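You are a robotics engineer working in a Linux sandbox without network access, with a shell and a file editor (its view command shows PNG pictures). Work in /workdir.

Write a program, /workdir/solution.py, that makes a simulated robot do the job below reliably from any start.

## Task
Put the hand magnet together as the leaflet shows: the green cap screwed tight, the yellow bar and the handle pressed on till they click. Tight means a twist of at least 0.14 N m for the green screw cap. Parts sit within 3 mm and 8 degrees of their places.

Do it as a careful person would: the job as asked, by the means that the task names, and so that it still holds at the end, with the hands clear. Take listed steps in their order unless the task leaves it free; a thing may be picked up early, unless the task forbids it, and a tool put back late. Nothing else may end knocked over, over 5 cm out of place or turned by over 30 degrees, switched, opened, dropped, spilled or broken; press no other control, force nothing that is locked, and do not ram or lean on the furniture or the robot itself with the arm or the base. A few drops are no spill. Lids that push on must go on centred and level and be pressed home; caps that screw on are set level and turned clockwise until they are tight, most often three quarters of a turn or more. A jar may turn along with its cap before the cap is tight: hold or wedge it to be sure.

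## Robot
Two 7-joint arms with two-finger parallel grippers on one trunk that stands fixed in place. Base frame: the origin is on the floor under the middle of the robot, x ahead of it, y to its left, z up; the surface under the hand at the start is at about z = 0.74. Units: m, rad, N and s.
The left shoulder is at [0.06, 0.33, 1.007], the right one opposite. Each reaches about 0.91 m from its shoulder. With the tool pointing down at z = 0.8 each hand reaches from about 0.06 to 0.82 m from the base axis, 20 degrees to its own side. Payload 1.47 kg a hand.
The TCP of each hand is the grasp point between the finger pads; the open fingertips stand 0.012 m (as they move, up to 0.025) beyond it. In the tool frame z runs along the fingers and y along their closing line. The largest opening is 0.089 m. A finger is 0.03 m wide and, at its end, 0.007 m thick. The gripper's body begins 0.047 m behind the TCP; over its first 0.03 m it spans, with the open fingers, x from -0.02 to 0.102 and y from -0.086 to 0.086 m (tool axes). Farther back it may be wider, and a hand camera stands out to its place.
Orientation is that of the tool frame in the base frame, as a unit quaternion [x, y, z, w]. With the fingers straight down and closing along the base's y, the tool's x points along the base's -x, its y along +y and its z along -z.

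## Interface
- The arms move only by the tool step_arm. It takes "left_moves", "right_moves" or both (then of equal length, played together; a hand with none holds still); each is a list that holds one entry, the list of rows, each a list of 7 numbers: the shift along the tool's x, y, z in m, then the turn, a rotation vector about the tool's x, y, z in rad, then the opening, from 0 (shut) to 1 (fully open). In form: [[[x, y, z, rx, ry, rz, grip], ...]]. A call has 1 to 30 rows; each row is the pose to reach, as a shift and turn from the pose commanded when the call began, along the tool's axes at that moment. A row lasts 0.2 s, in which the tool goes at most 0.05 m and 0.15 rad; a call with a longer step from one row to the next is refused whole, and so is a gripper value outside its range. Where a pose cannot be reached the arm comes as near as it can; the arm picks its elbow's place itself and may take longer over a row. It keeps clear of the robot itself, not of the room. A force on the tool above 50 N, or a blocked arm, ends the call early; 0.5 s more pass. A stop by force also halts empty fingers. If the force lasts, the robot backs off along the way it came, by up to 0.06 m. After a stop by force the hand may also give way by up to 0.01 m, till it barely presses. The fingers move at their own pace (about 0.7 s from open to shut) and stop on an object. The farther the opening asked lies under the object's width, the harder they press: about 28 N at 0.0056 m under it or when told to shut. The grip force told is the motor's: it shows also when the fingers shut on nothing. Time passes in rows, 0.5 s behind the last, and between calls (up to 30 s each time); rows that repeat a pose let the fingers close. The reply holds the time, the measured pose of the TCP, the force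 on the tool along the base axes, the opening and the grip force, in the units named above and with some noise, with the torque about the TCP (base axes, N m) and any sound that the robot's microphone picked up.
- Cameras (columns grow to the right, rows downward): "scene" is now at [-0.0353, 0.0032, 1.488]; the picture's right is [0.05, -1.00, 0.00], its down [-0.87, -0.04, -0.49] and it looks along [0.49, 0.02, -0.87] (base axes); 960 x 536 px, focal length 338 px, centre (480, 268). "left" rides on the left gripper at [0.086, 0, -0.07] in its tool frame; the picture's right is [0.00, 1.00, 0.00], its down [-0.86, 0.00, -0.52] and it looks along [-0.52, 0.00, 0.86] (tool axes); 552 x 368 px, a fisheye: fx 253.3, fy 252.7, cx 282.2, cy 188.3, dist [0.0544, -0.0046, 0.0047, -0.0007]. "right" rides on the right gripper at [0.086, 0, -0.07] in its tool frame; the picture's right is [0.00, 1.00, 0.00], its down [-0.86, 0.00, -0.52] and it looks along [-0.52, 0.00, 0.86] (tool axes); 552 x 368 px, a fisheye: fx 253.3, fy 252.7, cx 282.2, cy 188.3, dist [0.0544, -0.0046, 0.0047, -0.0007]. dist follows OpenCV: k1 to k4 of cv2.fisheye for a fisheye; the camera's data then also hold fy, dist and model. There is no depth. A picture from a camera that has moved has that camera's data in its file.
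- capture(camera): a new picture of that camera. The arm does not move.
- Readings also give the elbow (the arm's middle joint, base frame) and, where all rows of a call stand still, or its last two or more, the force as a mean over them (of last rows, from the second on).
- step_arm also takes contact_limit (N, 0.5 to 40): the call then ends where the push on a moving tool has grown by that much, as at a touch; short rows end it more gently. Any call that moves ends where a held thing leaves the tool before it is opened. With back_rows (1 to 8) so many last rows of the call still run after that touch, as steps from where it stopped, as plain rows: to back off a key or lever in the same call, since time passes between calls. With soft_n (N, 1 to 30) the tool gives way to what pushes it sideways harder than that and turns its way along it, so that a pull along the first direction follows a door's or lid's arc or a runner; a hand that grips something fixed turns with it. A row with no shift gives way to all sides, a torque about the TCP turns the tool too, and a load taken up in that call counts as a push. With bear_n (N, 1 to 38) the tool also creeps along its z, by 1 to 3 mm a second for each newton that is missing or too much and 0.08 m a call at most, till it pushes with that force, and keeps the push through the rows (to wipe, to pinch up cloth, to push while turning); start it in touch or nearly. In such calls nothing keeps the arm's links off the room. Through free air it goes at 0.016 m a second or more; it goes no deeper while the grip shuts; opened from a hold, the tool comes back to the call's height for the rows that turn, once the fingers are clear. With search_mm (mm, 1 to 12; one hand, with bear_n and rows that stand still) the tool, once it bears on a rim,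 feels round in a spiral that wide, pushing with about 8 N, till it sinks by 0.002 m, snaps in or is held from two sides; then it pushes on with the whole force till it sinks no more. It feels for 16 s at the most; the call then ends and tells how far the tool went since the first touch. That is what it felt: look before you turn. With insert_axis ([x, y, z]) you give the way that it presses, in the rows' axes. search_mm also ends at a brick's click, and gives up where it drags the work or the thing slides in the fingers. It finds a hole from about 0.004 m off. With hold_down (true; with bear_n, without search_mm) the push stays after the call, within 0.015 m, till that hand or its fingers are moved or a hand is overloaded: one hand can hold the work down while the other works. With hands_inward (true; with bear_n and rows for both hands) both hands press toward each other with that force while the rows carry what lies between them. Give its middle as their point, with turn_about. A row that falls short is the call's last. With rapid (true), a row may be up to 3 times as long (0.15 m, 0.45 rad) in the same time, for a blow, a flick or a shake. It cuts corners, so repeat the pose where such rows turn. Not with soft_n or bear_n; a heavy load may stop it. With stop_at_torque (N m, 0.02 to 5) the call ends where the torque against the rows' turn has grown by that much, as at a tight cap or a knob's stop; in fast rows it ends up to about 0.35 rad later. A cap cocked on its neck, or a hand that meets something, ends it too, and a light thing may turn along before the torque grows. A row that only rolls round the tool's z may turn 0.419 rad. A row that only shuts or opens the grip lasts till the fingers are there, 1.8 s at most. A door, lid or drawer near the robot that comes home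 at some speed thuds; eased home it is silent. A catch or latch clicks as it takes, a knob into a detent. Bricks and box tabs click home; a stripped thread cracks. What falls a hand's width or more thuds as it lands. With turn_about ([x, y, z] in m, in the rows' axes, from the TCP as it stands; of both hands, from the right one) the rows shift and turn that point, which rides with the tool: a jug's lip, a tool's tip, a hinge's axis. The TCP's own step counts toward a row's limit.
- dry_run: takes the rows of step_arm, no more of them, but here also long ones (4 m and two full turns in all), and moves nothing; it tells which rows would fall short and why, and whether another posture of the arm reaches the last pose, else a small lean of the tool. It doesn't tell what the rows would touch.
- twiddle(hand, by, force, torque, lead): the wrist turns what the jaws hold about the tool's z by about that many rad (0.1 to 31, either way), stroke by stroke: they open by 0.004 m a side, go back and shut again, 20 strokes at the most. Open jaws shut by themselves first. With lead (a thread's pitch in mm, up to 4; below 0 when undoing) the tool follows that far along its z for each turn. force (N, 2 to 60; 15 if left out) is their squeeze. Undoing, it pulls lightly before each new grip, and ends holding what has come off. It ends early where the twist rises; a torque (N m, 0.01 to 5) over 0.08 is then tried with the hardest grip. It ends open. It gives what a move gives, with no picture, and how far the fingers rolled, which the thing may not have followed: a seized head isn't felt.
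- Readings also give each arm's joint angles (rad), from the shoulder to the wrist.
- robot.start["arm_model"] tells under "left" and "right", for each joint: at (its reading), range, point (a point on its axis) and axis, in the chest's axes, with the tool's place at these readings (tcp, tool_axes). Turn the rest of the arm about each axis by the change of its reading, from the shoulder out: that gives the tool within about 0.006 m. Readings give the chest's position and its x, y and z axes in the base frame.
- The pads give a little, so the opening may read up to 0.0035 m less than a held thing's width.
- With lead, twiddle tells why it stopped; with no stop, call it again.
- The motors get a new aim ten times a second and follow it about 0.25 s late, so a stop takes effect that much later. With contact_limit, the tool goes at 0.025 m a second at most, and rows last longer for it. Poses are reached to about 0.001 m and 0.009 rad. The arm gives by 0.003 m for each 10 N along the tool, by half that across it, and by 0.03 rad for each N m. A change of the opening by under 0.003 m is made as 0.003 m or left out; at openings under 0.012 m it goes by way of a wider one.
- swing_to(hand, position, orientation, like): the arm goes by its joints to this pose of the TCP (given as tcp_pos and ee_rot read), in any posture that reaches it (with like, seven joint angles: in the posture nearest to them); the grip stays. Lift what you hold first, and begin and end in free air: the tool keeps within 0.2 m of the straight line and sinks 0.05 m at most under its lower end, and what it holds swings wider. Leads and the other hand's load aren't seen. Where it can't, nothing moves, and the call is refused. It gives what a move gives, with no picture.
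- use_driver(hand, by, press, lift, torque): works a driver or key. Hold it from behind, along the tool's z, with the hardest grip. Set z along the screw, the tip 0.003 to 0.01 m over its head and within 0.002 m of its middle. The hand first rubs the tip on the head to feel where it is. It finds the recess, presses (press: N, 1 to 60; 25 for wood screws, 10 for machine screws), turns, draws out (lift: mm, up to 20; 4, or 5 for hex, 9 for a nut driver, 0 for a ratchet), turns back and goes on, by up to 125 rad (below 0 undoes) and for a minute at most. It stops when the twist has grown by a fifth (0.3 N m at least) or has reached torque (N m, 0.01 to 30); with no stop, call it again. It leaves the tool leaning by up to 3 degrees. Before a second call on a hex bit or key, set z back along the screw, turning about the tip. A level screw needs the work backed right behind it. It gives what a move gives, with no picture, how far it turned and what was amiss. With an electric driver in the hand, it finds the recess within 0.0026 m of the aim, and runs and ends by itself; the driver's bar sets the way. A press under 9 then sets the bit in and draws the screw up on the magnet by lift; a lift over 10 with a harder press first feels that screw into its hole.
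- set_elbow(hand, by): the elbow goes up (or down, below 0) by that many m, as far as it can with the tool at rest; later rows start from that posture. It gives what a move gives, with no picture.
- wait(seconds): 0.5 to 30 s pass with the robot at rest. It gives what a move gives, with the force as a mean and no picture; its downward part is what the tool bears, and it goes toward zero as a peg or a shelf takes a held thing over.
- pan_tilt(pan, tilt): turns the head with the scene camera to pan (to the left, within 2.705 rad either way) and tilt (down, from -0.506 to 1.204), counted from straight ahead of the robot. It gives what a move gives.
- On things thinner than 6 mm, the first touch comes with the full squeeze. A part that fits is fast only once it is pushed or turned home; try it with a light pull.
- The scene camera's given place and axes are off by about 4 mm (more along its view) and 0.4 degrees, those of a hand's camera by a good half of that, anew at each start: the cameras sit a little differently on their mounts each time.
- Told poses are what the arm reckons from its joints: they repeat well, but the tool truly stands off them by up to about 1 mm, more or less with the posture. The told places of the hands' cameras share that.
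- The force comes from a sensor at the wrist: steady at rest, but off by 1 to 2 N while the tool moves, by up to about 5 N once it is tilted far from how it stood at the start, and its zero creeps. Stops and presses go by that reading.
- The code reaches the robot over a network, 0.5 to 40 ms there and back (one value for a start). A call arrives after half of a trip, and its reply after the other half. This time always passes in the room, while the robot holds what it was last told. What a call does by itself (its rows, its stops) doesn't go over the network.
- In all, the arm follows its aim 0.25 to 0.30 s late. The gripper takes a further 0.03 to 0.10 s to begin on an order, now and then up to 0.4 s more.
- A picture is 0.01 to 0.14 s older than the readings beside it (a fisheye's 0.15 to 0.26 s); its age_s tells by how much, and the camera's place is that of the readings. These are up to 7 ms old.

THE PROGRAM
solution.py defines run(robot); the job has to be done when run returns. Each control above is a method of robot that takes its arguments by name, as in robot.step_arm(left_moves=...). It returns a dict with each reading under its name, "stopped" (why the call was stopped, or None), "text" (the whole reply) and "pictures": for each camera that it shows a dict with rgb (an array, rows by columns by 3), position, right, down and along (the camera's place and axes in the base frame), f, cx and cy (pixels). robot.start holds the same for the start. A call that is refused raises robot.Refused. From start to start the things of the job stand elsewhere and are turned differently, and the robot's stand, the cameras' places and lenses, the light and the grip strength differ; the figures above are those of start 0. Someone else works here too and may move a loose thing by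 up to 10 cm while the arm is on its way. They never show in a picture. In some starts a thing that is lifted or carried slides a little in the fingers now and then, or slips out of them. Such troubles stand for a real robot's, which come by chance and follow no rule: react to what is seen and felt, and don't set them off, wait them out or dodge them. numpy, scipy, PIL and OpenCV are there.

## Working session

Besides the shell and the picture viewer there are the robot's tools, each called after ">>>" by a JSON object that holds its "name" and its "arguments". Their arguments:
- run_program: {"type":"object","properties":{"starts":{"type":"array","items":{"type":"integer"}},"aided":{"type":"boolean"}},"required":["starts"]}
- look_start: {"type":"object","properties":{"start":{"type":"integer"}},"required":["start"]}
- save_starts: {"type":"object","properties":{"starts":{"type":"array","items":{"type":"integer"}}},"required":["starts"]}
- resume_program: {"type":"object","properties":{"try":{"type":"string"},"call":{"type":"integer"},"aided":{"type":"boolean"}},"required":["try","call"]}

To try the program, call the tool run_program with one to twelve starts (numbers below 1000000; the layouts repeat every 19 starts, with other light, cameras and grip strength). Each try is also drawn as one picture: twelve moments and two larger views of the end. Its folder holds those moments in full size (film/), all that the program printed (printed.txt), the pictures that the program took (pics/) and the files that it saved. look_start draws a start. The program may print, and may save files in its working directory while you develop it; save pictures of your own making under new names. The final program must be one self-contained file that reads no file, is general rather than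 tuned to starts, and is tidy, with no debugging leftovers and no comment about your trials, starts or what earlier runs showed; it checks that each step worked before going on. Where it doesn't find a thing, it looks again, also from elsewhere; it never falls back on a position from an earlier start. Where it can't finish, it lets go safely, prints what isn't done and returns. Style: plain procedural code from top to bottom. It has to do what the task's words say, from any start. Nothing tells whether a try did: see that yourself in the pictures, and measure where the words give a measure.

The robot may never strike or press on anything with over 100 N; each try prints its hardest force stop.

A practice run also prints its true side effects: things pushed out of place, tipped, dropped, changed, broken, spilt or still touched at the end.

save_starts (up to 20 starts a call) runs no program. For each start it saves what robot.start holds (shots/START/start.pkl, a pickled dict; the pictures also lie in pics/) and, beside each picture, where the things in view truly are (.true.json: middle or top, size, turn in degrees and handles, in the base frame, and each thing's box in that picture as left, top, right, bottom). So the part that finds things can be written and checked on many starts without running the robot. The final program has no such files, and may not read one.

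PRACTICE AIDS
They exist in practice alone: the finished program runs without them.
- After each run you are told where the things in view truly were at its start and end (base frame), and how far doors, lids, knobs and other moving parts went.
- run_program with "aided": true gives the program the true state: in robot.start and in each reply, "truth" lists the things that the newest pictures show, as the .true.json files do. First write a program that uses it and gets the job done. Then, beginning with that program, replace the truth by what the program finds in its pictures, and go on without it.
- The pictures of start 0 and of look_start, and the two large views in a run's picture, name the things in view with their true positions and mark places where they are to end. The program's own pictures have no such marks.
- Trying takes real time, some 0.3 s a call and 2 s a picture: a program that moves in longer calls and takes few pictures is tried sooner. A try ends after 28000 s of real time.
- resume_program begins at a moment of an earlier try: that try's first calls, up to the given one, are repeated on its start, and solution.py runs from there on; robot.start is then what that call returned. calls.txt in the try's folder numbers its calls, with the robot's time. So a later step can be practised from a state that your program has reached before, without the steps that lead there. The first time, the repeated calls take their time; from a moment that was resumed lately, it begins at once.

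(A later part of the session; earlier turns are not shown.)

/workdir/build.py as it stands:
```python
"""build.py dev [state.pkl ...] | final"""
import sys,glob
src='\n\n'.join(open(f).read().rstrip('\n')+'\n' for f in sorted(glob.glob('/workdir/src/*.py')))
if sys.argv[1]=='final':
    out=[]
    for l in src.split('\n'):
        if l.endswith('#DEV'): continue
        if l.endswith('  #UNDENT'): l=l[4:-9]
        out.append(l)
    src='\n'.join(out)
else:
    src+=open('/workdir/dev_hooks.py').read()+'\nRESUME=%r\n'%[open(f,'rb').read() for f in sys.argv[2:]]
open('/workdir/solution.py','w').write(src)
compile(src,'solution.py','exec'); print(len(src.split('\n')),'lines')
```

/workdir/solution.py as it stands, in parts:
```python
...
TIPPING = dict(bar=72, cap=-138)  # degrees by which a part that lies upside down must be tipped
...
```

>>> {"name": "run_program", "arguments": {"starts": [57,58,59,60,61,62,63,64,65,66,67,68]}}

```text
start 57: the program ran to its end; ended at 550 s after 329 calls; force stops 0; side effects: none; picture: runs/027_start57/film.png
truly, at the start (base frame, m): brass pull rod middle [0.381, -0.059, 0.801], turned 48.0 degrees; ring magnet middle [0.27, 0.191, 0.746], turned -127.0 degrees; buffer ring middle [0.343, 0.323, 0.753], turned -99.0 degrees; return spring middle [0.397, 0.21, 0.765], turned -88.0 degrees; green screw cap middle [0.467, -0.111, 0.757], turned 12.0 degrees; yellow release bar middle [0.313, -0.111, 0.757], turned -170.0 degrees; bow handle middle [0.382, -0.213, 0.764], turned -139.0 degrees; magnet can middle [0.44, 0.08, 0.782], turned -90.0 degrees; magnet work board middle [0.41, 0.08, 0.754], turned -90.0 degrees; hand magnet leaflet middle [0.712, 0.159, 0.873], turned -100.0 degrees
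truly, at the end (base frame, m): brass pull rod middle [0.442, 0.08, 0.807], turned 75.0 degrees; green screw cap middle [0.442, 0.081, 0.811], turned 17.0 degrees; yellow release bar middle [0.442, 0.08, 0.86], turned -89.0 degrees; bow handle middle [0.442, 0.081, 0.862], turned 90.0 degrees; bright steel tab middle [0.575, -0.489, 0.764], turned -90.0 degrees; rusty reject tab middle [0.575, -0.453, 0.764], turned -90.0 degrees

start 58: the program ran to its end; ended at 737 s after 429 calls; force stops 0; side effects: none; picture: runs/027_start58/film.png
truly, at the start (base frame, m): brass pull rod middle [0.253, 0.193, 0.745], turned -144.0 degrees; ring magnet middle [0.41, 0.321, 0.755], turned 16.0 degrees; buffer ring middle [0.506, 0.304, 0.753], turned -158.0 degrees; return spring middle [0.477, 0.186, 0.765], turned -144.0 degrees; green screw cap middle [0.336, 0.024, 0.756], turned 44.0 degrees; yellow release bar middle [0.361, -0.126, 0.757], turned -109.0 degrees; bow handle middle [0.501, -0.076, 0.769], turned -171.0 degrees; magnet can middle [0.49, 0.08, 0.782], turned -90.0 degrees; magnet work board middle [0.46, 0.08, 0.754], turned -90.0 degrees; hand magnet leaflet middle [0.768, -0.006, 0.873], turned -102.0 degrees
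truly, at the end (base frame, m): brass pull rod middle [0.492, 0.079, 0.807], turned -107.0 degrees; green screw cap middle [0.492, 0.08, 0.811], turned 21.0 degrees; yellow release bar middle [0.492, 0.079, 0.86], turned 90.0 degrees; bow handle middle [0.492, 0.08, 0.862], turned 90.0 degrees

start 59: the program ran to its end; ended at 533 s after 310 calls; force stops 0; side effects: none; picture: runs/027_start59/film.png
truly, at the start (base frame, m): brass pull rod middle [0.375, 0.147, 0.801], turned -105.0 degrees; ring magnet middle [0.401, 0.32, 0.755], turned 69.0 degrees; buffer ring middle [0.25, 0.041, 0.744], turned -24.0 degrees; return spring middle [0.456, 0.024, 0.765], turned -22.0 degrees; green screw cap middle [0.463, -0.126, 0.757], turned -75.0 degrees; yellow release bar middle [0.312, 0.213, 0.757], turned 60.0 degrees; bow handle middle [0.366, -0.05, 0.769], turned 107.0 degrees; magnet can middle [0.44, 0.08, 0.782], turned -90.0 degrees; magnet work board middle [0.41, 0.08, 0.754], turned -90.0 degrees; hand magnet leaflet middle [0.724, 0.058, 0.873], turned -77.0 degrees
truly, at the end (base frame, m): brass pull rod middle [0.442, 0.081, 0.807], turned -103.0 degrees; green screw cap middle [0.442, 0.081, 0.811], turned -71.0 degrees; yellow release bar middle [0.442, 0.081, 0.86], turned 90.0 degrees; bow handle middle [0.442, 0.081, 0.862], turned 90.0 degrees; bright steel tab middle [0.575, -0.489, 0.764], turned -90.0 degrees; rusty reject tab middle [0.575, -0.453, 0.764], turned -90.0 degrees

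start 60: the program ran to its end; ended at 615 s after 355 calls; force stops 0; side effects: none; picture: runs/027_start60/film.png
truly, at the start (base frame, m): brass pull rod middle [0.368, 0.4, 0.752], turned -171.0 degrees; ring magnet middle [0.467, 0.277, 0.755], turned 70.0 degrees; buffer ring middle [0.37, 0.099, 0.753], turned 165.0 degrees; return spring middle [0.467, -0.032, 0.765], turned 142.0 degrees; green screw cap middle [0.332, 0.006, 0.757], turned -106.0 degrees; yellow release bar middle [0.274, -0.089, 0.748], turned 102.0 degrees; bow handle middle [0.45, -0.219, 0.764], turned 10.0 degrees; magnet can middle [0.44, 0.03, 0.782], turned -90.0 degrees; magnet work board middle [0.41, 0.03, 0.754], turned -90.0 degrees; hand magnet leaflet middle [0.686, -0.025, 0.873], turned -98.0 degrees
truly, at the end (base frame, m): brass pull rod middle [0.442, 0.031, 0.807], turned 97.0 degrees; green screw cap middle [0.442, 0.03, 0.811], turned -95.0 degrees; yellow release bar middle [0.442, 0.031, 0.86], turned 90.0 degrees; bow handle middle [0.442, 0.031, 0.862], turned 90.0 degrees; bright steel tab middle [0.575, -0.539, 0.764], turned -90.0 degrees; rusty reject tab middle [0.575, -0.503, 0.764], turned -90.0 degrees; black plastic sleeve middle [0.575, -0.467, 0.761], turned -90.0 degrees

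start 61: the program ran to its end; ended at 533 s after 323 calls; force stops 0; side effects: none; picture: runs/027_start61/film.png
truly, at the start (base frame, m): brass pull rod middle [0.464, -0.089, 0.801], turned 161.0 degrees; ring magnet middle [0.386, 0.029, 0.754], turned -62.0 degrees; buffer ring middle [0.355, 0.213, 0.744], turned 175.0 degrees; return spring middle [0.519, -0.059, 0.765], turned 54.0 degrees; green screw cap middle [0.569, -0.176, 0.757], turned -117.0 degrees; yellow release bar middle [0.375, -0.127, 0.748], turned 87.0 degrees; bow handle middle [0.489, 0.14, 0.77], turned 89.0 degrees; magnet can middle [0.54, 0.03, 0.782], turned -90.0 degrees; magnet work board middle [0.51, 0.03, 0.754], turned -90.0 degrees; hand magnet leaflet middle [0.771, 0.106, 0.873], turned -92.0 degrees
truly, at the end (base frame, m): brass pull rod middle [0.542, 0.032, 0.807], turned 179.0 degrees; ring magnet middle [0.542, 0.032, 0.764], turned -15.0 degrees; buffer ring middle [0.542, 0.032, 0.774], turned 162.0 degrees; return spring middle [0.543, 0.032, 0.795], turned 61.0 degrees; green screw cap middle [0.542, 0.032, 0.811], turned -124.0 degrees; yellow release bar middle [0.542, 0.032, 0.86], turned 90.0 degrees; bow handle middle [0.542, 0.032, 0.862], turned 90.0 degrees

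start 62: the program ran to its end; ended at 584 s after 343 calls; force stops 0; side effects: none; picture: runs/027_start62/film.png
truly, at the start (base frame, m): brass pull rod middle [0.422, 0.105, 0.801], turned 38.0 degrees; ring magnet middle [0.419, 0.299, 0.755], turned 132.0 degrees; buffer ring middle [0.248, 0.18, 0.744], turned 143.0 degrees; return spring middle [0.267, -0.121, 0.748], turned 91.0 degrees; green screw cap middle [0.286, 0.059, 0.756], turned 15.0 degrees; yellow release bar middle [0.262, -0.042, 0.748], turned 23.0 degrees; bow handle middle [0.438, -0.141, 0.771], turned -97.0 degrees; magnet can middle [0.44, 0.03, 0.782], turned -90.0 degrees; magnet work board middle [0.41, 0.03, 0.754], turned -90.0 degrees; hand magnet leaflet middle [0.714, -0.011, 0.873], turned -76.0 degrees; bright steel tab middle [0.575, -0.431, 0.764], turned -90.0 degrees; black plastic sleeve middle [0.575, -0.467, 0.761], turned -90.0 degrees; black plastic sleeve middle [0.625, -0.449, 0.761], turned -90.0 degrees
truly, at the end (base frame, m): brass pull rod middle [0.442, 0.03, 0.807], turned 29.0 degrees; green screw cap middle [0.442, 0.029, 0.811], turned -26.0 degrees; yellow release bar middle [0.442, 0.03, 0.86], turned 89.0 degrees; bow handle middle [0.442, 0.03, 0.862], turned 91.0 degrees; bright steel tab middle [0.575, -0.539, 0.764], turned -90.0 degrees; rusty reject tab middle [0.575, -0.503, 0.764], turned -90.0 degrees; black plastic sleeve middle [0.575, -0.467, 0.761], turned -90.0 degrees

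start 63: the program ran to its end; ended at 505 s after 303 calls; force stops 0; side effects: none; picture: runs/027_start63/film.png
truly, at the start (base frame, m): brass pull rod middle [0.474, -0.225, 0.801], turned 92.0 degrees; ring magnet middle [0.425, 0.038, 0.755], turned -90.0 degrees; buffer ring middle [0.507, 0.027, 0.753], turned -108.0 degrees; return spring middle [0.534, 0.08, 0.765], turned -98.0 degrees; green screw cap middle [0.547, -0.295, 0.757], turned 121.0 degrees; yellow release bar middle [0.455, -0.094, 0.757], turned 100.0 degrees; bow handle middle [0.437, -0.314, 0.765], turned 4.0 degrees; magnet can middle [0.54, -0.07, 0.782], turned -90.0 degrees; magnet work board middle [0.51, -0.07, 0.754], turned -90.0 degrees; bright steel tab middle [0.675, -0.531, 0.764], turned -90.0 degrees; black plastic sleeve middle [0.675, -0.567, 0.761], turned -90.0 degrees; rusty reject tab middle [0.675, -0.603, 0.764], turned -90.0 degrees; black plastic sleeve middle [0.725, -0.549, 0.761], turned -90.0 degrees; bright steel tab middle [0.675, -0.639, 0.764], turned -90.0 degrees; black plastic sleeve middle [0.725, -0.621, 0.761], turned -90.0 degrees; hand magnet leaflet middle [0.8, -0.116, 0.873], turned -79.0 degrees
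truly, at the end (base frame, m): brass pull rod middle [0.542, -0.069, 0.807], turned 99.0 degrees; ring magnet middle [0.542, -0.068, 0.764], turned -108.0 degrees; buffer ring middle [0.542, -0.068, 0.774], turned -110.0 degrees; return spring middle [0.541, -0.068, 0.795], turned -143.0 degrees; green screw cap middle [0.542, -0.069, 0.811], turned -179.0 degrees; yellow release bar middle [0.542, -0.069, 0.86], turned 90.0 degrees; bow handle middle [0.542, -0.069, 0.862], turned 90.0 degrees

start 64: the program ran to its end; ended at 610 s after 358 calls; force stops 0; side effects: none; picture: runs/027_start64/film.png
truly, at the start (base frame, m): brass pull rod middle [0.377, 0.006, 0.801], turned 180.0 degrees; ring magnet middle [0.375, 0.096, 0.755], turned 58.0 degrees; buffer ring middle [0.409, -0.054, 0.753], turned 78.0 degrees; return spring middle [0.367, 0.186, 0.765], turned 156.0 degrees; green screw cap middle [0.52, -0.14, 0.757], turned -90.0 degrees; yellow release bar middle [0.315, -0.142, 0.748], turned -165.0 degrees; bow handle middle [0.434, -0.127, 0.769], turned 124.0 degrees; magnet can middle [0.49, -0.02, 0.782], turned -90.0 degrees; black plastic sleeve middle [0.625, -0.517, 0.761], turned -90.0 degrees; magnet work board middle [0.46, -0.02, 0.754], turned -90.0 degrees; black plastic sleeve middle [0.675, -0.499, 0.761], turned -90.0 degrees; bright steel tab middle [0.625, -0.589, 0.764], turned -90.0 degrees; black plastic sleeve middle [0.675, -0.571, 0.761], turned -90.0 degrees
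truly, at the end (base frame, m): green screw cap middle [0.492, -0.019, 0.811], turned 161.0 degrees; yellow release bar middle [0.493, -0.019, 0.86], turned 90.0 degrees; bow handle middle [0.492, -0.018, 0.862], turned 90.0 degrees

start 65: the program ran to its end; ended at 683 s after 398 calls; force stops 0; side effects: none; picture: runs/027_start65/film.png
truly, at the start (base frame, m): brass pull rod middle [0.353, -0.016, 0.801], turned -12.0 degrees; ring magnet middle [0.392, 0.14, 0.755], turned 120.0 degrees; buffer ring middle [0.336, -0.206, 0.752], turned -81.0 degrees; return spring middle [0.393, 0.21, 0.765], turned 180.0 degrees; green screw cap middle [0.492, -0.11, 0.757], turned 71.0 degrees; yellow release bar middle [0.478, 0.045, 0.757], turned 9.0 degrees; bow handle middle [0.414, -0.281, 0.767], turned 50.0 degrees; magnet can middle [0.49, -0.02, 0.782], turned -90.0 degrees; black plastic sleeve middle [0.625, -0.517, 0.761], turned -90.0 degrees; rusty reject tab middle [0.625, -0.553, 0.764], turned -90.0 degrees; bright steel tab middle [0.625, -0.589, 0.764], turned -90.0 degrees; magnet work board middle [0.46, -0.02, 0.754], turned -90.0 degrees; black plastic sleeve middle [0.675, -0.499, 0.761], turned -90.0 degrees; black plastic sleeve middle [0.675, -0.571, 0.761], turned -90.0 degrees; hand magnet leaflet middle [0.781, -0.04, 0.873], turned -106.0 degrees; blue pack middle [0.63, -0.72, 0.755], turned -90.0 degrees
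truly, at the end (base frame, m): green screw cap middle [0.492, -0.018, 0.811], turned 161.0 degrees; yellow release bar middle [0.493, -0.019, 0.86], turned -90.0 degrees; bow handle middle [0.492, -0.018, 0.862], turned 90.0 degrees

start 66: the program ran to its end; ended at 545 s after 320 calls; force stops 0; side effects: none; picture: runs/027_start66/film.png
truly, at the start (base frame, m): brass pull rod middle [0.531, 0.441, 0.751], turned 178.0 degrees; ring magnet middle [0.476, 0.019, 0.755], turned -19.0 degrees; buffer ring middle [0.599, 0.137, 0.753], turned -90.0 degrees; return spring middle [0.386, -0.031, 0.756], turned -40.0 degrees; green screw cap middle [0.621, -0.103, 0.757], turned -114.0 degrees; yellow release bar middle [0.473, -0.057, 0.757], turned 93.0 degrees; bow handle middle [0.441, -0.161, 0.764], turned -34.0 degrees; magnet can middle [0.59, 0.08, 0.782], turned -90.0 degrees; magnet work board middle [0.56, 0.08, 0.754], turned -90.0 degrees
truly, at the end (base frame, m): brass pull rod middle [0.592, 0.082, 0.807], turned 160.0 degrees; ring magnet middle [0.593, 0.083, 0.764], turned -34.0 degrees; buffer ring middle [0.593, 0.083, 0.774], turned 165.0 degrees; return spring middle [0.594, 0.082, 0.795], turned -93.0 degrees; green screw cap middle [0.592, 0.082, 0.811], turned -125.0 degrees; yellow release bar middle [0.592, 0.082, 0.86], turned 90.0 degrees; bow handle middle [0.592, 0.082, 0.862], turned 88.0 degrees

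start 67: the program ran to its end; ended at 540 s after 318 calls; force stops 0; side effects: none; picture: runs/027_start67/film.png
truly, at the start (base frame, m): brass pull rod middle [0.457, 0.284, 0.801], turned -73.0 degrees; ring magnet middle [0.571, 0.328, 0.755], turned -26.0 degrees; buffer ring middle [0.442, 0.147, 0.753], turned 12.0 degrees; return spring middle [0.543, 0.031, 0.765], turned 134.0 degrees; green screw cap middle [0.551, -0.068, 0.757], turned -39.0 degrees; yellow release bar middle [0.526, 0.176, 0.757], turned -148.0 degrees; bow handle middle [0.427, 0.048, 0.764], turned 29.0 degrees; magnet can middle [0.59, 0.08, 0.782], turned -90.0 degrees; magnet work board middle [0.56, 0.08, 0.754], turned -90.0 degrees
truly, at the end (base frame, m): green screw cap middle [0.593, 0.079, 0.811], turned 13.0 degrees; yellow release bar middle [0.593, 0.079, 0.86], turned 90.0 degrees; bow handle middle [0.593, 0.08, 0.862], turned 89.0 degrees

start 68: the program ran to its end; ended at 558 s after 334 calls; force stops 0; side effects: none; picture: runs/027_start68/film.png
truly, at the start (base frame, m): brass pull rod middle [0.438, 0.291, 0.751], turned 173.0 degrees; ring magnet middle [0.446, 0.13, 0.755], turned 104.0 degrees; buffer ring middle [0.366, -0.191, 0.753], turned -147.0 degrees; return spring middle [0.314, 0.135, 0.765], turned 59.0 degrees; green screw cap middle [0.299, 0.012, 0.757], turned 75.0 degrees; yellow release bar middle [0.271, -0.216, 0.751], turned 61.0 degrees; bow handle middle [0.33, -0.34, 0.764], turned -138.0 degrees; magnet can middle [0.44, -0.07, 0.782], turned -90.0 degrees; magnet work board middle [0.41, -0.07, 0.754], turned -90.0 degrees; hand magnet leaflet middle [0.661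, -0.14, 0.873], turned -91.0 degrees
truly, at the end (base frame, m): brass pull rod middle [0.442, -0.069, 0.807], turned 168.0 degrees; green screw cap middle [0.442, -0.069, 0.811], turned 84.0 degrees; yellow release bar middle [0.442, -0.069, 0.86], turned 90.0 degrees; bow handle middle [0.442, -0.069, 0.862], turned 90.0 degrees; bright steel tab middle [0.575, -0.531, 0.764], turned -90.0 degrees; black plastic sleeve middle [0.575, -0.567, 0.761], turned -90.0 degrees; rusty reject tab middle [0.575, -0.603, 0.764], turned -90.0 degrees; bright steel tab middle [0.575, -0.639, 0.764], turned -90.0 degrees
```

```bash
cd /workdir && python digest.py 027; cat runs/027_start*/printed.txt
```

```text
--- 57 layout 0
   s:cap.82 s:han.70 s:rod.85 s:bar.64 s:mag.83 s:buf.80 s:spr.68
   ROD@38 [l 0/0] t789 sit.63
   MAGNET@66 [r 0/0] t827 ring1.0/0.0/-1.67
   BUFFER@94 [l 0/0] t827 ring1.0/0.0/-0.80
   SPRING@121 [l 0/0] hand0.44/0.44 t826 sit.67
   CAP@147 [r 0/0] t811 sit.70 cap815./1.1 TQ cap811.2/1.2
   BAR@210 [l 0/90] t850 sit.61 h-89 h0 SNAP31
   HANDLE@264 [l 3/100] t817 t817 goal.37 t805 sit.72 h43 h0 SNAP24 END1087s
--- 58 layout 1
   s:cap.68 s:han.63 s:rod.68 s:bar.61 s:mag.76 s:buf.74 s:spr.56
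   ROD@37 [r 14/120 aside] s:rod.43 s:rod.44 s:rod.51 s:rod.47 [l 54/45] t788 sit.40
   MAGNET@139 [l 0/0] t827 ring1.0/0.0/-1.87
   BUFFER@164 [l 0/0] t827 ring1.0/0.0/-0.81
   SPRING@189 [l 0/0] t827 sit.70
   CAP@215 [l 1/15] hand0.28/0.66 replan2 t812 sit.64 cap815.9/1.0 TQ cap812.4/1.7
   BAR@279 [r 18/60] there.37 s:bar.61 [l 15/75] t849 sit.59 h-46 h-0 SNAP17
   HANDLE@355 [r 3/100] goal.33 t816 goal.33 t815 goal.34 t816 goal.38 t803 sit.64 h-29 h-0 SNAP24 END1318s
--- 59 layout 2
   s:cap.77 s:han.69 s:rod.75 s:bar.62 s:mag.79 s:buf.76 s:spr.70
   ROD@37 [l 0/0] t788 sit.36
   MAGNET@65 [l 0/0] t826 ring1.0/0.0/-1.94
   BUFFER@90 [r 0/0] t826 ring1.0/0.0/-0.82
   SPRING@118 [l 0/0] t827 sit.49
   CAP@147 [r 0/0] t812 sit.75 cap815.4/0.7 TQ cap811.2/1.2
   BAR@210 [l 15/75] t850 sit.63 h-59 h-0 SNAP24
   HANDLE@259 [l 3/100] hand0.29/0.49 goal.39 t806 sit.68 h46 h-0 SNAP17 END1051s
--- 60 layout 3
   s:cap.78 s:han.53 s:rod.68 s:bar.64 s:mag.87 s:buf.80 s:spr.58
   ROD@38 [l 52/45] hand0.59/0.71 t788 sit.42
   MAGNET@66 [l 0/0] t826 ring1.0/0.0/-1.71
   BUFFER@91 [l 0/0] t826 ring1.0/0.0/-0.73
   SPRING@116 [r 0/0] hand0.43/0.43 t827 sit.62
   CAP@145 [l 0/0] t812 sit.71 cap814.8/0.8 TQ cap811./1.0
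   BAR@228 [r 15/75] t850 sit.59 h-89 h0 SNAP17
   HANDLE@277 [r 18/90] STOP(in row 4 (right hand): the held thing left the tool; the commanded pos) LOST s:han.60 [r 18/90] t806 sit.67 h-59 h1 SNAP31 END1168s
--- 61 layout 4
   s:cap.79 s:han.67 s:rod.82 s:bar.63 s:mag.89 s:buf.77 s:spr.65
   ROD@35 [r 0/0] t788 sit.55
   MAGNET@60 [l 12/15] t827 ring1.0/0.0/-1.99
   BUFFER@88 [l 0/0] t827 ring1.0/0.0/-0.78
   SPRING@113 [l 0/0] t827 sit.61
   CAP@139 [r 0/0] goal.39 t812 sit.67 cap815.1/0.8 TQ cap811.2/0.5
   BAR@203 [r 15/75] t849 sit.57 h18 h1 SNAP24
   HANDLE@252 [r 2/100] t816 t816 hand0.49/0.59 t816 hand0.48/0.58 t806 sit.68 h-15 h-0 SNAP24 END1033s
--- 62 layout 5
   s:cap.67 s:han.72 s:rod.70 s:bar.65 s:mag.78 s:buf.74 s:spr.56
   ROD@36 [l 0/0] t788 sit.35
   MAGNET@64 [l 0/0] goal.33 t827 ring1.0/0.0/-1.83
   BUFFER@89 [r 0/0] t827 ring1.0/0.0/-0.84
   SPRING@117 [r 15/75] t827 sit.65
   CAP@145 [l 2/15] hand0.22/0.63 replan2 goal.36 t812 sit.63 cap814.6/0.7 TQ cap810.6/0.8
   BAR@212 [l 0/90 aside] there.44 s:bar.58 [r 0/90] t851 sit.66 h-89 h-1 SNAP31
   HANDLE@292 [r 15/90] t807 sit.66 h-60 h-0 SNAP24 END1141s
--- 63 layout 6
   s:cap.83 s:han.59 s:rod.83 s:bar.58 s:mag.84 s:buf.82 s:spr.67
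   ROD@39 [r 0/0] t788 sit.64
   MAGNET@64 [r 0/0] t826 ring1.0/0.0/-1.76
   BUFFER@89 [r 0/0] t827 ring1.0/0.0/-0.77
   SPRING@114 [l 0/0] hand0.40/0.40 t826 sit.63
   CAP@143 [r 0/0] t808 sit.73 cap814.9/1.0 TQ cap811./1.3
   BAR@207 [r 15/105] goal.39 t851 sit.61 h15 h0 SNAP17
   HANDLE@254 [r 17/90] t805 sit.68 h31 h-0 SNAP24 END1032s
--- 64 layout 7
   s:cap.76 s:han.64 s:rod.80 s:bar.64 s:mag.86 s:buf.83 s:spr.69
   ROD@37 [r 0/0] t788 sit.56
   MAGNET@62 [l 0/0] t827 ring1.0/0.0/-1.64
   BUFFER@90 [l 0/0] t826 ring1.0/0.0/-0.64
   SPRING@115 [l 0/0] t826 sit.71
   CAP@141 [r 0/0] t813 sit.64 cap814.9/0.5 TQ cap810.6/0.5
   BAR@204 [l 0/90 aside] s:bar.68 [l 0/90] there.04 s:bar.69 [l 0/90] t851 sit.59 h89 h1 SNAP17
   HANDLE@305 [r 15/100] goal.37 t805 sit.66 h-45 h-0 SNAP24 END1184s
--- 65 layout 8
   s:cap.73 s:han.29 s:rod.79 s:bar.60 s:mag.80 s:buf.78 s:spr.61
   ROD@39 s:han.29 s:han.54 s:han.60 [r 0/0] t788 sit.57
   MAGNET@106 [l 0/0] t827 ring1.0/0.0/-2.07
   BUFFER@134 [l 21/15] t826 ring1.0/0.0/-0.90
   SPRING@159 [l 0/0] t827 sit.58
   CAP@185 [r 0/0] t812 sit.67 cap814.3/0.2 TQ cap810.1/0.3
   BAR@249 [r 0/90 aside] s:bar.50 [l 0/90] t856 t856 t851 sit.58 h-90 h-0 SNAP24
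   HANDLE@344 [r 20/90] t805 sit.62 h-48 h-0 SNAP31 END1249s
--- 66 layout 9
   s:cap.81 s:han.55 s:rod.72 s:bar.61 s:mag.83 s:buf.82 s:spr.53
   ROD@36 [l 53/45] STOP(in row 4 (left hand): the held thing left the tool; the commanded pose) LOST s:rod.55 [l 54/45] t788 sit.53
   MAGNET@91 [l 0/0] t827 ring1.0/0.0/-1.72
   BUFFER@116 [l 0/0] t826 ring1.0/0.0/-0.74
   SPRING@141 [l 0/0] hand0.37/0.37 t827 sit.58
   CAP@167 [r 0/0] t811 sit.67 cap815.4/0.5 TQ cap810.7/0.8
   BAR@231 [r 0/90] t852 sit.61 h15 h0 SNAP24
   HANDLE@280 [r 8/100] goal.39 t806 sit.67 h1 SNAP24 END1049s
--- 67 layout 10
   s:cap.80 s:han.68 s:rod.73 s:bar.62 s:mag.86 s:buf.83 s:spr.71
   ROD@37 [l 0/0] t788 sit.48
   MAGNET@64 [l 0/0] t826 ring1.0/0.0/-1.71
   BUFFER@89 [l 0/0] t826 ring1.0/0.0/-0.66
   SPRING@114 [l 0/0] t826 sit.65
   CAP@141 [l 0/0] t807 sit.66 cap815./1.3 TQ cap811.4/0.9
   BAR@202 [l 0/90] t857 t857 t851 sit.58 h-30 h-0 SNAP17
   HANDLE@262 [r 3/100] goal.34 t817 t817 t806 sit.68 h1 SNAP24 END1111s
--- 68 layout 11
   s:cap.80 s:han.66 s:rod.70 s:bar.70 s:mag.87 s:buf.80 s:spr.66
   ROD@37 [l 52/45] t789 sit.57
   MAGNET@66 [l 0/0] STOP(in row 5 (left hand): the held thing left the tool; the commanded pose) LOST s:mag.88 [l 0/0] t826 ring1.0/0.0/-1.72
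   BUFFER@116 [r 0/0] hand0.44/0.44 t826 ring0.9/0.0/-0.88
   SPRING@143 [r 0/0] hand0.42/0.42 t827 sit.58
   CAP@169 [r 0/0] t807 sit.66 cap814.5/3.2 TQ cap810.8/1.0
   BAR@230 [r 26/45] hand0.53/0.81 replan3 t846 sit.61 h13 h0 SNAP24
   HANDLE@281 [l 7/90] t806 sit.71 h58 h1 SNAP24 END1118s
```

```bash
cd /workdir && for s in 57 58 59 60 61 62 63 64 65 66 67 68; do echo "== $s"; grep "stop_at_torque" runs/027_start$s/log.txt | sed -E 's/.*stop_at_torque.: ([0-9.]{4})[0-9]*\} +\[([^]]*)\] F \[([^]]*)\] T \[([^]]*)\] w ([0-9.]+) ([0-9.]+)(.*)/lim \1 F \3 | T \4 \7/' | cut -c1-170; done
```

```text
== 57
lim 0.21 F -10.8, -13.3, 31.6 | T -0.27, 0.31, 0.04    
lim 0.19 F -11.3, -12.0, 30.8 | T -0.37, 0.2, 0.02    
lim 0.21 F -10.5, -10.2, 30.7 | T -0.21, 0.25, 0.03    
lim 0.18 F -9.3, -11.1, 28.6 | T -0.24, 0.31, 0.04    
lim 0.18 F -10.4, -10.4, 28.7 | T -0.35, 0.0, 0.04    
lim 0.18 F -9.7, -7.8, 29.5 | T -0.32, 0.23, 0.03    
lim 0.29 F -7.8, -7.9, 30.0 | T -0.11, 0.43, 0.04    
lim 0.18 F -7.8, -8.4, 29.5 | T -0.44, 0.16, 0.04    
lim 0.18 F -1.1, -1.7, 1.1 | T 0.04, -0.02, 0.0   stopped in row 5 (right hand): the torque grew by the amount asked; the commanded pose is now the measured one 
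== 58
lim 0.21 F -13.2, 6.4, 29.3 | T 0.18, 0.34, 0.05    
lim 0.18 F -11.8, 8.8, 29.9 | T 0.04, 0.33, 0.02    
lim 0.21 F -9.0, 8.0, 30.3 | T 0.16, 0.44, 0.02    
lim 0.26 F -7.8, 6.2, 30.9 | T 0.23, 0.32, 0.03    
lim 0.18 F -6.9, 6.8, 30.3 | T 0.14, 0.27, 0.03    
lim 0.18 F -7.4, 5.8, 30.1 | T 0.26, 0.27, 0.04    
lim 0.29 F -5.4, 6.3, 29.4 | T 0.25, 0.27, 0.03    
lim 0.21 F -5.9, 4.8, 29.4 | T -0.02, 0.35, 0.03    
lim 0.21 F -1.3, 1.1, 3.0 | T -0.01, 0.09, -0.02   stopped in row 6 (left hand): the torque grew by the amount asked; the commanded pose is now the measured one 
== 59
lim 0.19 F -11.0, -14.0, 30.8 | T -0.36, 0.29, 0.06    
lim 0.16 F -12.1, -11.6, 29.9 | T -0.47, 0.17, 0.01    
lim 0.21 F -10.7, -7.9, 31.2 | T -0.36, 0.3, 0.01    
lim 0.26 F -10.1, -10.3, 29.4 | T -0.27, 0.32, 0.03    
lim 0.19 F -12.5, -10.7, 31.3 | T -0.42, 0.2, 0.04    
lim 0.18 F -9.0, -7.3, 29.6 | T -0.36, 0.31, 0.02    
lim 0.22 F -8.1, -7.1, 29.4 | T -0.19, 0.17, 0.02    
lim 0.18 F -9.0, -7.7, 31.4 | T -0.42, 0.16, 0.04    
lim 0.16 F -1.3, -1.2, 2.4 | T -0.02, 0.0, -0.02   stopped in row 5 (right hand): the torque grew by the amount asked; the commanded pose is now the measured one 
== 60
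lim 0.21 F -9.8, 8.0, 29.8 | T 0.23, 0.21, 0.02    
lim 0.21 F -4.9, 3.8, 24.1 | T 0.31, 0.36, 0.01    
lim 0.21 F -5.5, 3.9, 23.9 | T 0.32, 0.37, 0.02    
lim 0.26 F -5.4, 6.6, 29.1 | T 0.42, 0.25, 0.03    
lim 0.18 F -5.0, 5.4, 30.2 | T 0.23, 0.33, 0.03    
lim 0.18 F -4.9, 5.4, 30.2 | T 0.23, 0.35, 0.02    
lim 0.21 F -5.2, 3.7, 30.1 | T 0.14, 0.29, 0.02    
lim 0.19 F -6.3, 2.3, 29.9 | T 0.01, 0.52, 0.03    
lim 0.18 F -6.2, 2.4, 29.9 | T 0.0, 0.51, 0.01    
lim 0.18 F -5.3, 6.1, 29.6 | T 0.4, 0.2, 0.02    
lim 0.19 F -6.6, 6.7, 29.4 | T 0.15, 0.53, 0.02    
lim 0.19 F -6.3, 6.7, 29.4 | T 0.15, 0.55, 0.0    
lim 0.19 F -5.5, 5.9, 28.1 | T 0.18, 0.09, 0.07    
lim 0.15 F -1.1, 1.0, 1.8 | T 0.08, 0.02, -0.01   stopped in row 4 (left hand): the torque grew by the amount asked; the commanded pose is now the measured one 
== 61
lim 0.21 F -13.7, -12.0, 31.0 | T -0.24, 0.45, 0.05    
lim 0.18 F -13.8, -9.4, 29.4 | T -0.39, 0.23, 0.03    
lim 0.21 F -11.1, -5.7, 30.4 | T -0.28, 0.44, 0.02    
lim 0.26 F -9.1, -7.1, 29.6 | T -0.13, 0.53, 0.03    
lim 0.21 F -11.8, -8.1, 31.4 | T -0.37, 0.24, 0.03    
lim 0.21 F -10.4, -6.9, 29.4 | T -0.1, 0.47, 0.04    
lim 0.22 F -7.6, -6.3, 28.7 | T -0.1, 0.31, 0.04    
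lim 0.18 F -8.5, -5.7, 29.0 | T -0.33, 0.26, 0.04    
lim 0.18 F -2.1, -1.1, 1.9 | T 0.0, 0.1, -0.03   stopped in row 6 (right hand): the torque grew by the amount asked; the commanded pose is now the measured one 
== 62
lim 0.21 F -15.0, 11.9, 30.3 | T 0.43, 0.36, 0.08    
lim 0.15 F -10.6, 14.0, 30.1 | T 0.24, 0.54, 0.03    
lim 0.21 F -5.9, 11.2, 29.0 | T 0.4, 0.4, 0.0    
lim 0.24 F -12.9, 11.8, 30.3 | T 0.41, 0.3, 0.06    
lim 0.16 F -9.4, 13.4, 30.6 | T 0.26, 0.51, 0.02    
lim 0.21 F -3.9, 10.1, 28.7 | T 0.26, 0.31, 0.01    
lim 0.21 F -12.5, 10.7, 30.3 | T 0.38, 0.29, 0.05    
lim 0.18 F -10.1, 11.7, 29.5 | T 0.17, 0.43, 0.03    
lim 0.19 F -1.5, 0.7, 1.5 | T 0.01, 0.11, -0.03   stopped in row 6 (left hand): the torque grew by the amount asked; the commanded pose is now the measured one 
== 63
lim 0.26 F -14.2, -6.4, 29.7 | T -0.28, 0.44, 0.03    
lim 0.19 F -12.6, -5.8, 30.2 | T -0.43, 0.43, 0.03    
lim 0.19 F -12.3, -5.9, 31.5 | T -0.23, 0.46, 0.03    
lim 0.26 F -9.6, -4.3, 29.8 | T -0.1, 0.54, 0.02    
lim 0.21 F -9.3, -5.0, 30.3 | T -0.33, 0.29, 0.03    
lim 0.19 F -10.3, -4.1, 30.3 | T -0.06, 0.49, 0.03    
lim 0.24 F -9.2, -3.2, 30.8 | T -0.1, 0.48, 0.01    
lim 0.19 F -7.0, -3.2, 29.4 | T -0.33, 0.29, 0.02    
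lim 0.18 F -3.0, 0.2, 2.9 | T -0.04, 0.12, -0.02   stopped in row 6 (right hand): the torque grew by the amount asked; the commanded pose is now the measured one 
== 64
lim 0.18 F -14.2, -12.8, 30.4 | T -0.23, 0.47, 0.04    
lim 0.18 F -15.5, -11.0, 31.0 | T -0.55, 0.24, 0.0    
lim 0.21 F -12.3, -7.6, 30.3 | T -0.25, 0.34, 0.0    
lim 0.26 F -12.2, -9.2, 31.2 | T -0.19, 0.42, 0.03    
lim 0.18 F -11.8, -7.7, 30.3 | T -0.31, 0.33, 0.02    
lim 0.19 F -11.0, -6.9, 29.1 | T -0.27, 0.52, 0.02    
lim 0.27 F -11.5, -8.8, 29.7 | T -0.13, 0.35, 0.03    
lim 0.19 F -12.0, -8.2, 30.3 | T -0.33, 0.14, 0.02    
lim 0.21 F -2.6, -1.8, 2.1 | T 0.01, 0.04, -0.03   stopped in row 6 (right hand): the torque grew by the amount asked; the commanded pose is now the measured one 
== 65
lim 0.18 F -15.2, -12.1, 30.8 | T -0.34, 0.59, 0.07    
lim 0.18 F -14.8, -6.6, 28.5 | T -0.54, 0.34, 0.02    
lim 0.22 F -11.3, -3.3, 28.8 | T -0.31, 0.5, 0.01    
lim 0.26 F -13.3, -10.2, 29.1 | T -0.42, 0.42, 0.05    
lim 0.18 F -14.7, -7.1, 29.9 | T -0.63, 0.4, 0.02    
lim 0.21 F -12.7, -5.0, 30.8 | T -0.49, 0.54, 0.02    
lim 0.29 F -8.8, -6.5, 28.1 | T -0.38, 0.47, 0.03    
lim 0.21 F -9.8, -6.1, 29.3 | T -0.49, 0.22, 0.04    
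lim 0.19 F -0.2, -0.4, 1.2 | T -0.17, 0.09, -0.01   stopped in row 6 (right hand): the torque grew by the amount asked; the commanded pose is now the measured one 
== 66
lim 0.21 F -13.1, -10.3, 30.2 | T -0.32, 0.54, 0.04    
lim 0.18 F -12.6, -8.2, 28.3 | T -0.43, 0.21, 0.02    
lim 0.19 F -11.8, -7.5, 30.0 | T -0.34, 0.53, 0.03    
lim 0.24 F -12.0, -9.2, 29.2 | T -0.19, 0.5, 0.03    
lim 0.19 F -14.0, -9.0, 29.9 | T -0.43, 0.22, 0.03    
lim 0.19 F -10.8, -6.1, 29.5 | T -0.23, 0.49, 0.02    
lim 0.21 F -10.3, -6.4, 30.8 | T -0.15, 0.29, 0.03    
lim 0.16 F -9.4, -4.9, 29.7 | T -0.42, 0.24, 0.02    
lim 0.18 F -3.0, -0.5, 4.0 | T -0.08, 0.0, -0.03   stopped in row 5 (right hand): the torque grew by the amount asked; the commanded pose is now the measured one 
== 67
lim 0.19 F -16.3, 7.7, 29.7 | T 0.14, 0.54, 0.04    
lim 0.18 F -16.0, 9.5, 29.5 | T -0.03, 0.64, 0.03    
lim 0.19 F -10.6, 7.7, 29.3 | T 0.26, 0.56, 0.01    
lim 0.22 F -15.7, 7.3, 31.0 | T 0.2, 0.51, 0.05    
lim 0.18 F -12.9, 8.2, 30.2 | T -0.01, 0.54, 0.02    
lim 0.21 F -8.4, 6.6, 28.8 | T 0.19, 0.53, 0.03    
lim 0.18 F -15.0, 7.6, 31.3 | T 0.28, 0.55, 0.04    
lim 0.18 F -11.9, 9.1, 29.9 | T -0.01, 0.63, 0.03    
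lim 0.19 F -2.3, 1.4, 3.3 | T -0.11, 0.24, -0.03   stopped in row 6 (left hand): the torque grew by the amount asked; the commanded pose is now the measured one 
== 68
lim 0.22 F -11.7, -11.3, 29.9 | T -0.13, 0.55, 0.04    
lim 0.19 F -13.5, -9.3, 30.5 | T -0.19, 0.36, 0.03    
lim 0.21 F -10.7, -7.6, 28.9 | T -0.21, 0.43, 0.03    
lim 0.27 F -9.8, -8.1, 28.3 | T -0.13, 0.41, 0.05    
lim 0.18 F -11.9, -7.6, 30.9 | T -0.14, 0.43, 0.04    
lim 0.19 F -10.5, -7.4, 30.0 | T -0.2, 0.43, 0.04    
lim 0.24 F -9.9, -8.0, 29.8 | T -0.14, 0.42, 0.05    
lim 0.18 F -10.0, -7.5, 29.9 | T -0.24, 0.25, 0.05    
lim 0.18 F -0.2, -1.2, 1.1 | T 0.03, 0.05, 0.0   stopped in row 6 (right hand): the torque grew by the amount asked; the commanded pose is now the measured one 
```

View /workdir/runs/027_start58/film.png

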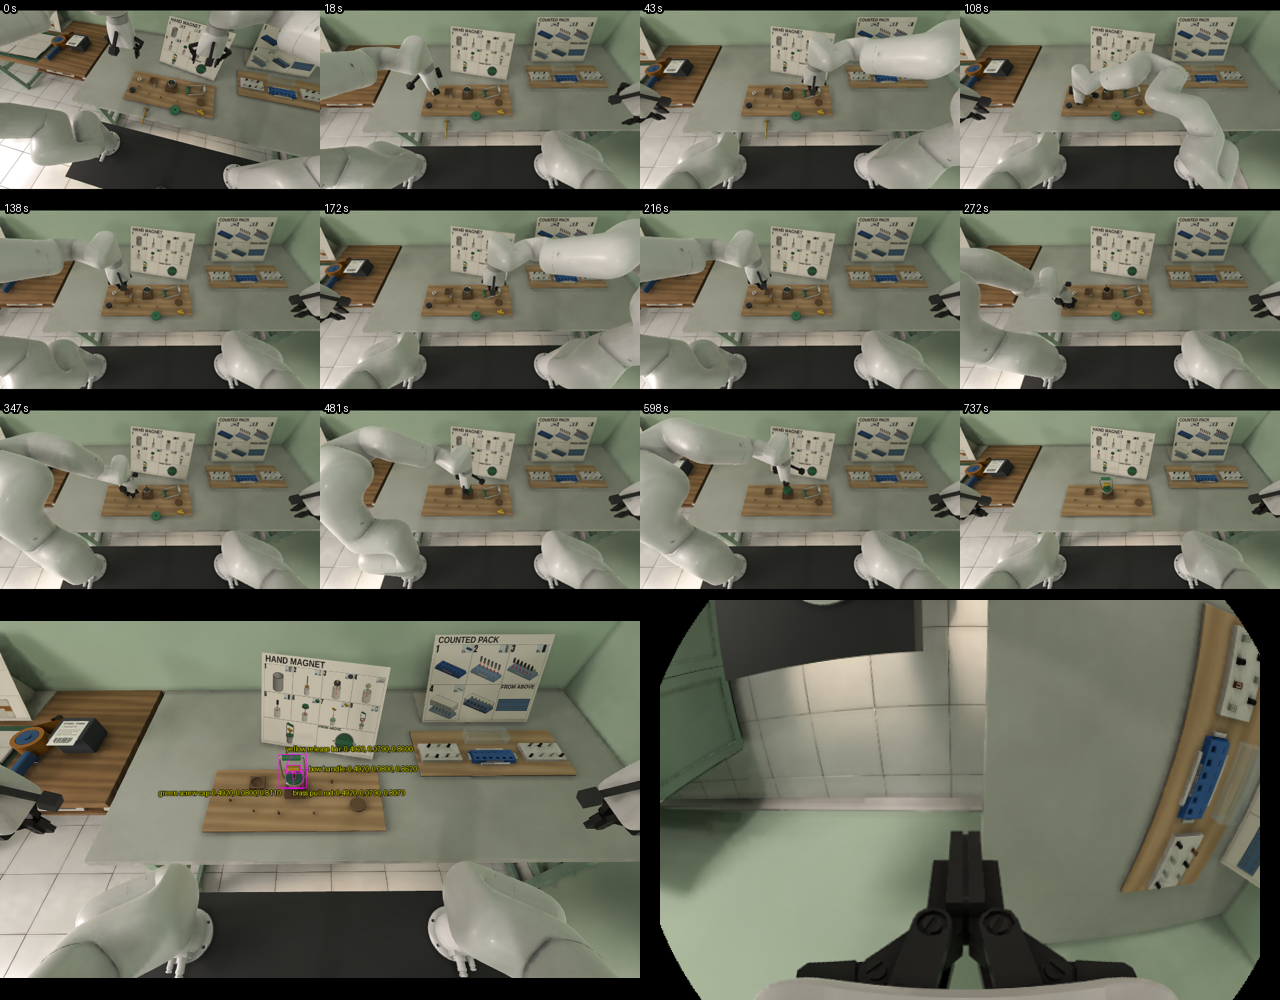

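```bash
cd /workdir
grep -H "LOST\|held thing left" runs/01[6-9]*/log.txt runs/02*/log.txt | cut -c1-200; python build.py dev && cat >> solution.py <<'EOF'
FLIP = ('cap',)
ORDER = ('rod', 'cap')
EOF
```

```text
runs/018_start32/log.txt:    #74 144s step_arm left  [459.5 280.2 879.6] F [-0.2, 0.2, -0.2] T [-0.03, -0.03, -0.01] w 0.0 20.3  stopped in row 4 (left hand): the held thing left the tool; the command
runs/018_start32/log.txt:LOST magnet [0.46 0.28 0.88]
runs/018_start34/log.txt:    #53 108s step_arm left  [586.4 151.1 955.6] F [0.1, 0.2, 0.0] T [-0.02, 0.03, 0.0] w 0.0 22.3  stopped in row 4 (left hand): the held thing left the tool; the commanded po
runs/018_start34/log.txt:LOST rod [0.59 0.15 0.96]
runs/018_start36/log.txt:    #254 436s swing_to left  [396.3 -70.4 912.1] F [2.0, 1.2, -1.8] T [-0.07, 0.27, 0.03] w 0.0 22.9 thud stopped (left hand): the held thing left the tool; the commanded pose
runs/018_start36/log.txt:LOST handle [ 0.39 -0.07  0.91]
runs/019_start30/log.txt:    #78 145s step_arm left  [445.2 129.3 887.8] F [0.0, 0.1, -0.1] T [-0.01, 0.01, -0.01] w 0.0 20.8  stopped in row 5 (left hand): the held thing left the tool; the commanded
runs/019_start30/log.txt:LOST magnet [0.45 0.13 0.89]
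runs/019_start40/log.txt:    #75 139s step_arm left  [399.3 318.7 912.4] F [0.6, -0.4, -0.2] T [0.07, 0.07, 0.0] w 0.0 20.1  stopped in row 5 (left hand): the held thing left the tool; the commanded p
runs/019_start40/log.txt:LOST magnet [0.4  0.32 0.91]
runs/019_start46/log.txt:    #48 102s step_arm right  [353.5 -16.  951.6] F [0.1, 0.2, -0.1] T [-0.04, 0.01, 0.01] w 0.0 22.3  stopped in row 4 (right hand): the held thing left the tool; the commande
runs/019_start46/log.txt:LOST rod [ 0.35 -0.02  0.95]
runs/020_start39/log.txt:    #520 890s step_arm right  [487.3 -31.2 871.1] F [0.2, 0.5, -0.4] T [-0.04, 0.05, 0.0] w 0.0 22.9  stopped in row 4 (right hand): the held thing left the tool; the commande
runs/020_start39/log.txt:LOST handle [ 0.49 -0.03  0.87]
runs/020_start52/log.txt:    #50 107s step_arm left  [532.8 380.2 950.4] F [0.0, 0.3, 0.4] T [-0.05, 0.01, 0.01] w 0.0 22.5  stopped in row 4 (left hand): the held thing left the tool; the commanded p
runs/020_start52/log.txt:LOST rod [0.53 0.38 0.95]
runs/020_start53/log.txt:    #1824 3228s step_arm left  [621.1 304.3 785.1] F [-0.1, -0.9, 3.8] T [-0.08, -0.14, -0.1] w 0.0086 28.0  stopped in row 2 (left hand): the held thing left the tool; the co
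runs/020_start56/log.txt:    #667 1188s step_arm right  [465.4 296.8 783.3] F [-0.6, 0.2, 0.2] T [-0.03, -0.07, -0.05] w 0.0112 20.3  stopped in row 2 (right hand): the held thing left the tool; the c
runs/021_start53/log.txt:    #79 162s step_arm left  [586.7 152.3 945.1] F [0.2, 0.2, 0.3] T [-0.02, 0.03, -0.01] w 0.0 22.6  stopped in row 4 (left hand): the held thing left the tool; the commanded 
runs/021_start53/log.txt:LOST rod [0.59 0.15 0.94]
runs/027_start60/log.txt:    #288 505s step_arm right  [ 460.9 -270.7  858.6] F [0.0, -0.2, 1.3] T [-0.01, -0.01, -0.02] w 0.0 22.4  stopped in row 4 (right hand): the held thing left the tool; the co
runs/027_start60/log.txt:LOST handle [ 0.46 -0.27  0.86]
runs/027_start66/log.txt:    #50 103s step_arm left  [529.5 478.  876.9] F [-1.8, -0.8, 2.2] T [0.3, -0.16, 0.22] w 0.0 22.9  stopped in row 4 (left hand): the held thing left the tool; the commanded 
runs/027_start66/log.txt:LOST rod [0.53 0.48 0.88]
runs/027_start68/log.txt:    #77 145s step_arm left  [444.8 129.6 907.7] F [0.2, 0.2, 0.2] T [-0.03, 0.04, 0.0] w 0.0 22.1  stopped in row 5 (left hand): the held thing left the tool; the commanded po
runs/027_start68/log.txt:LOST magnet [0.45 0.13 0.91]
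1577 lines
```

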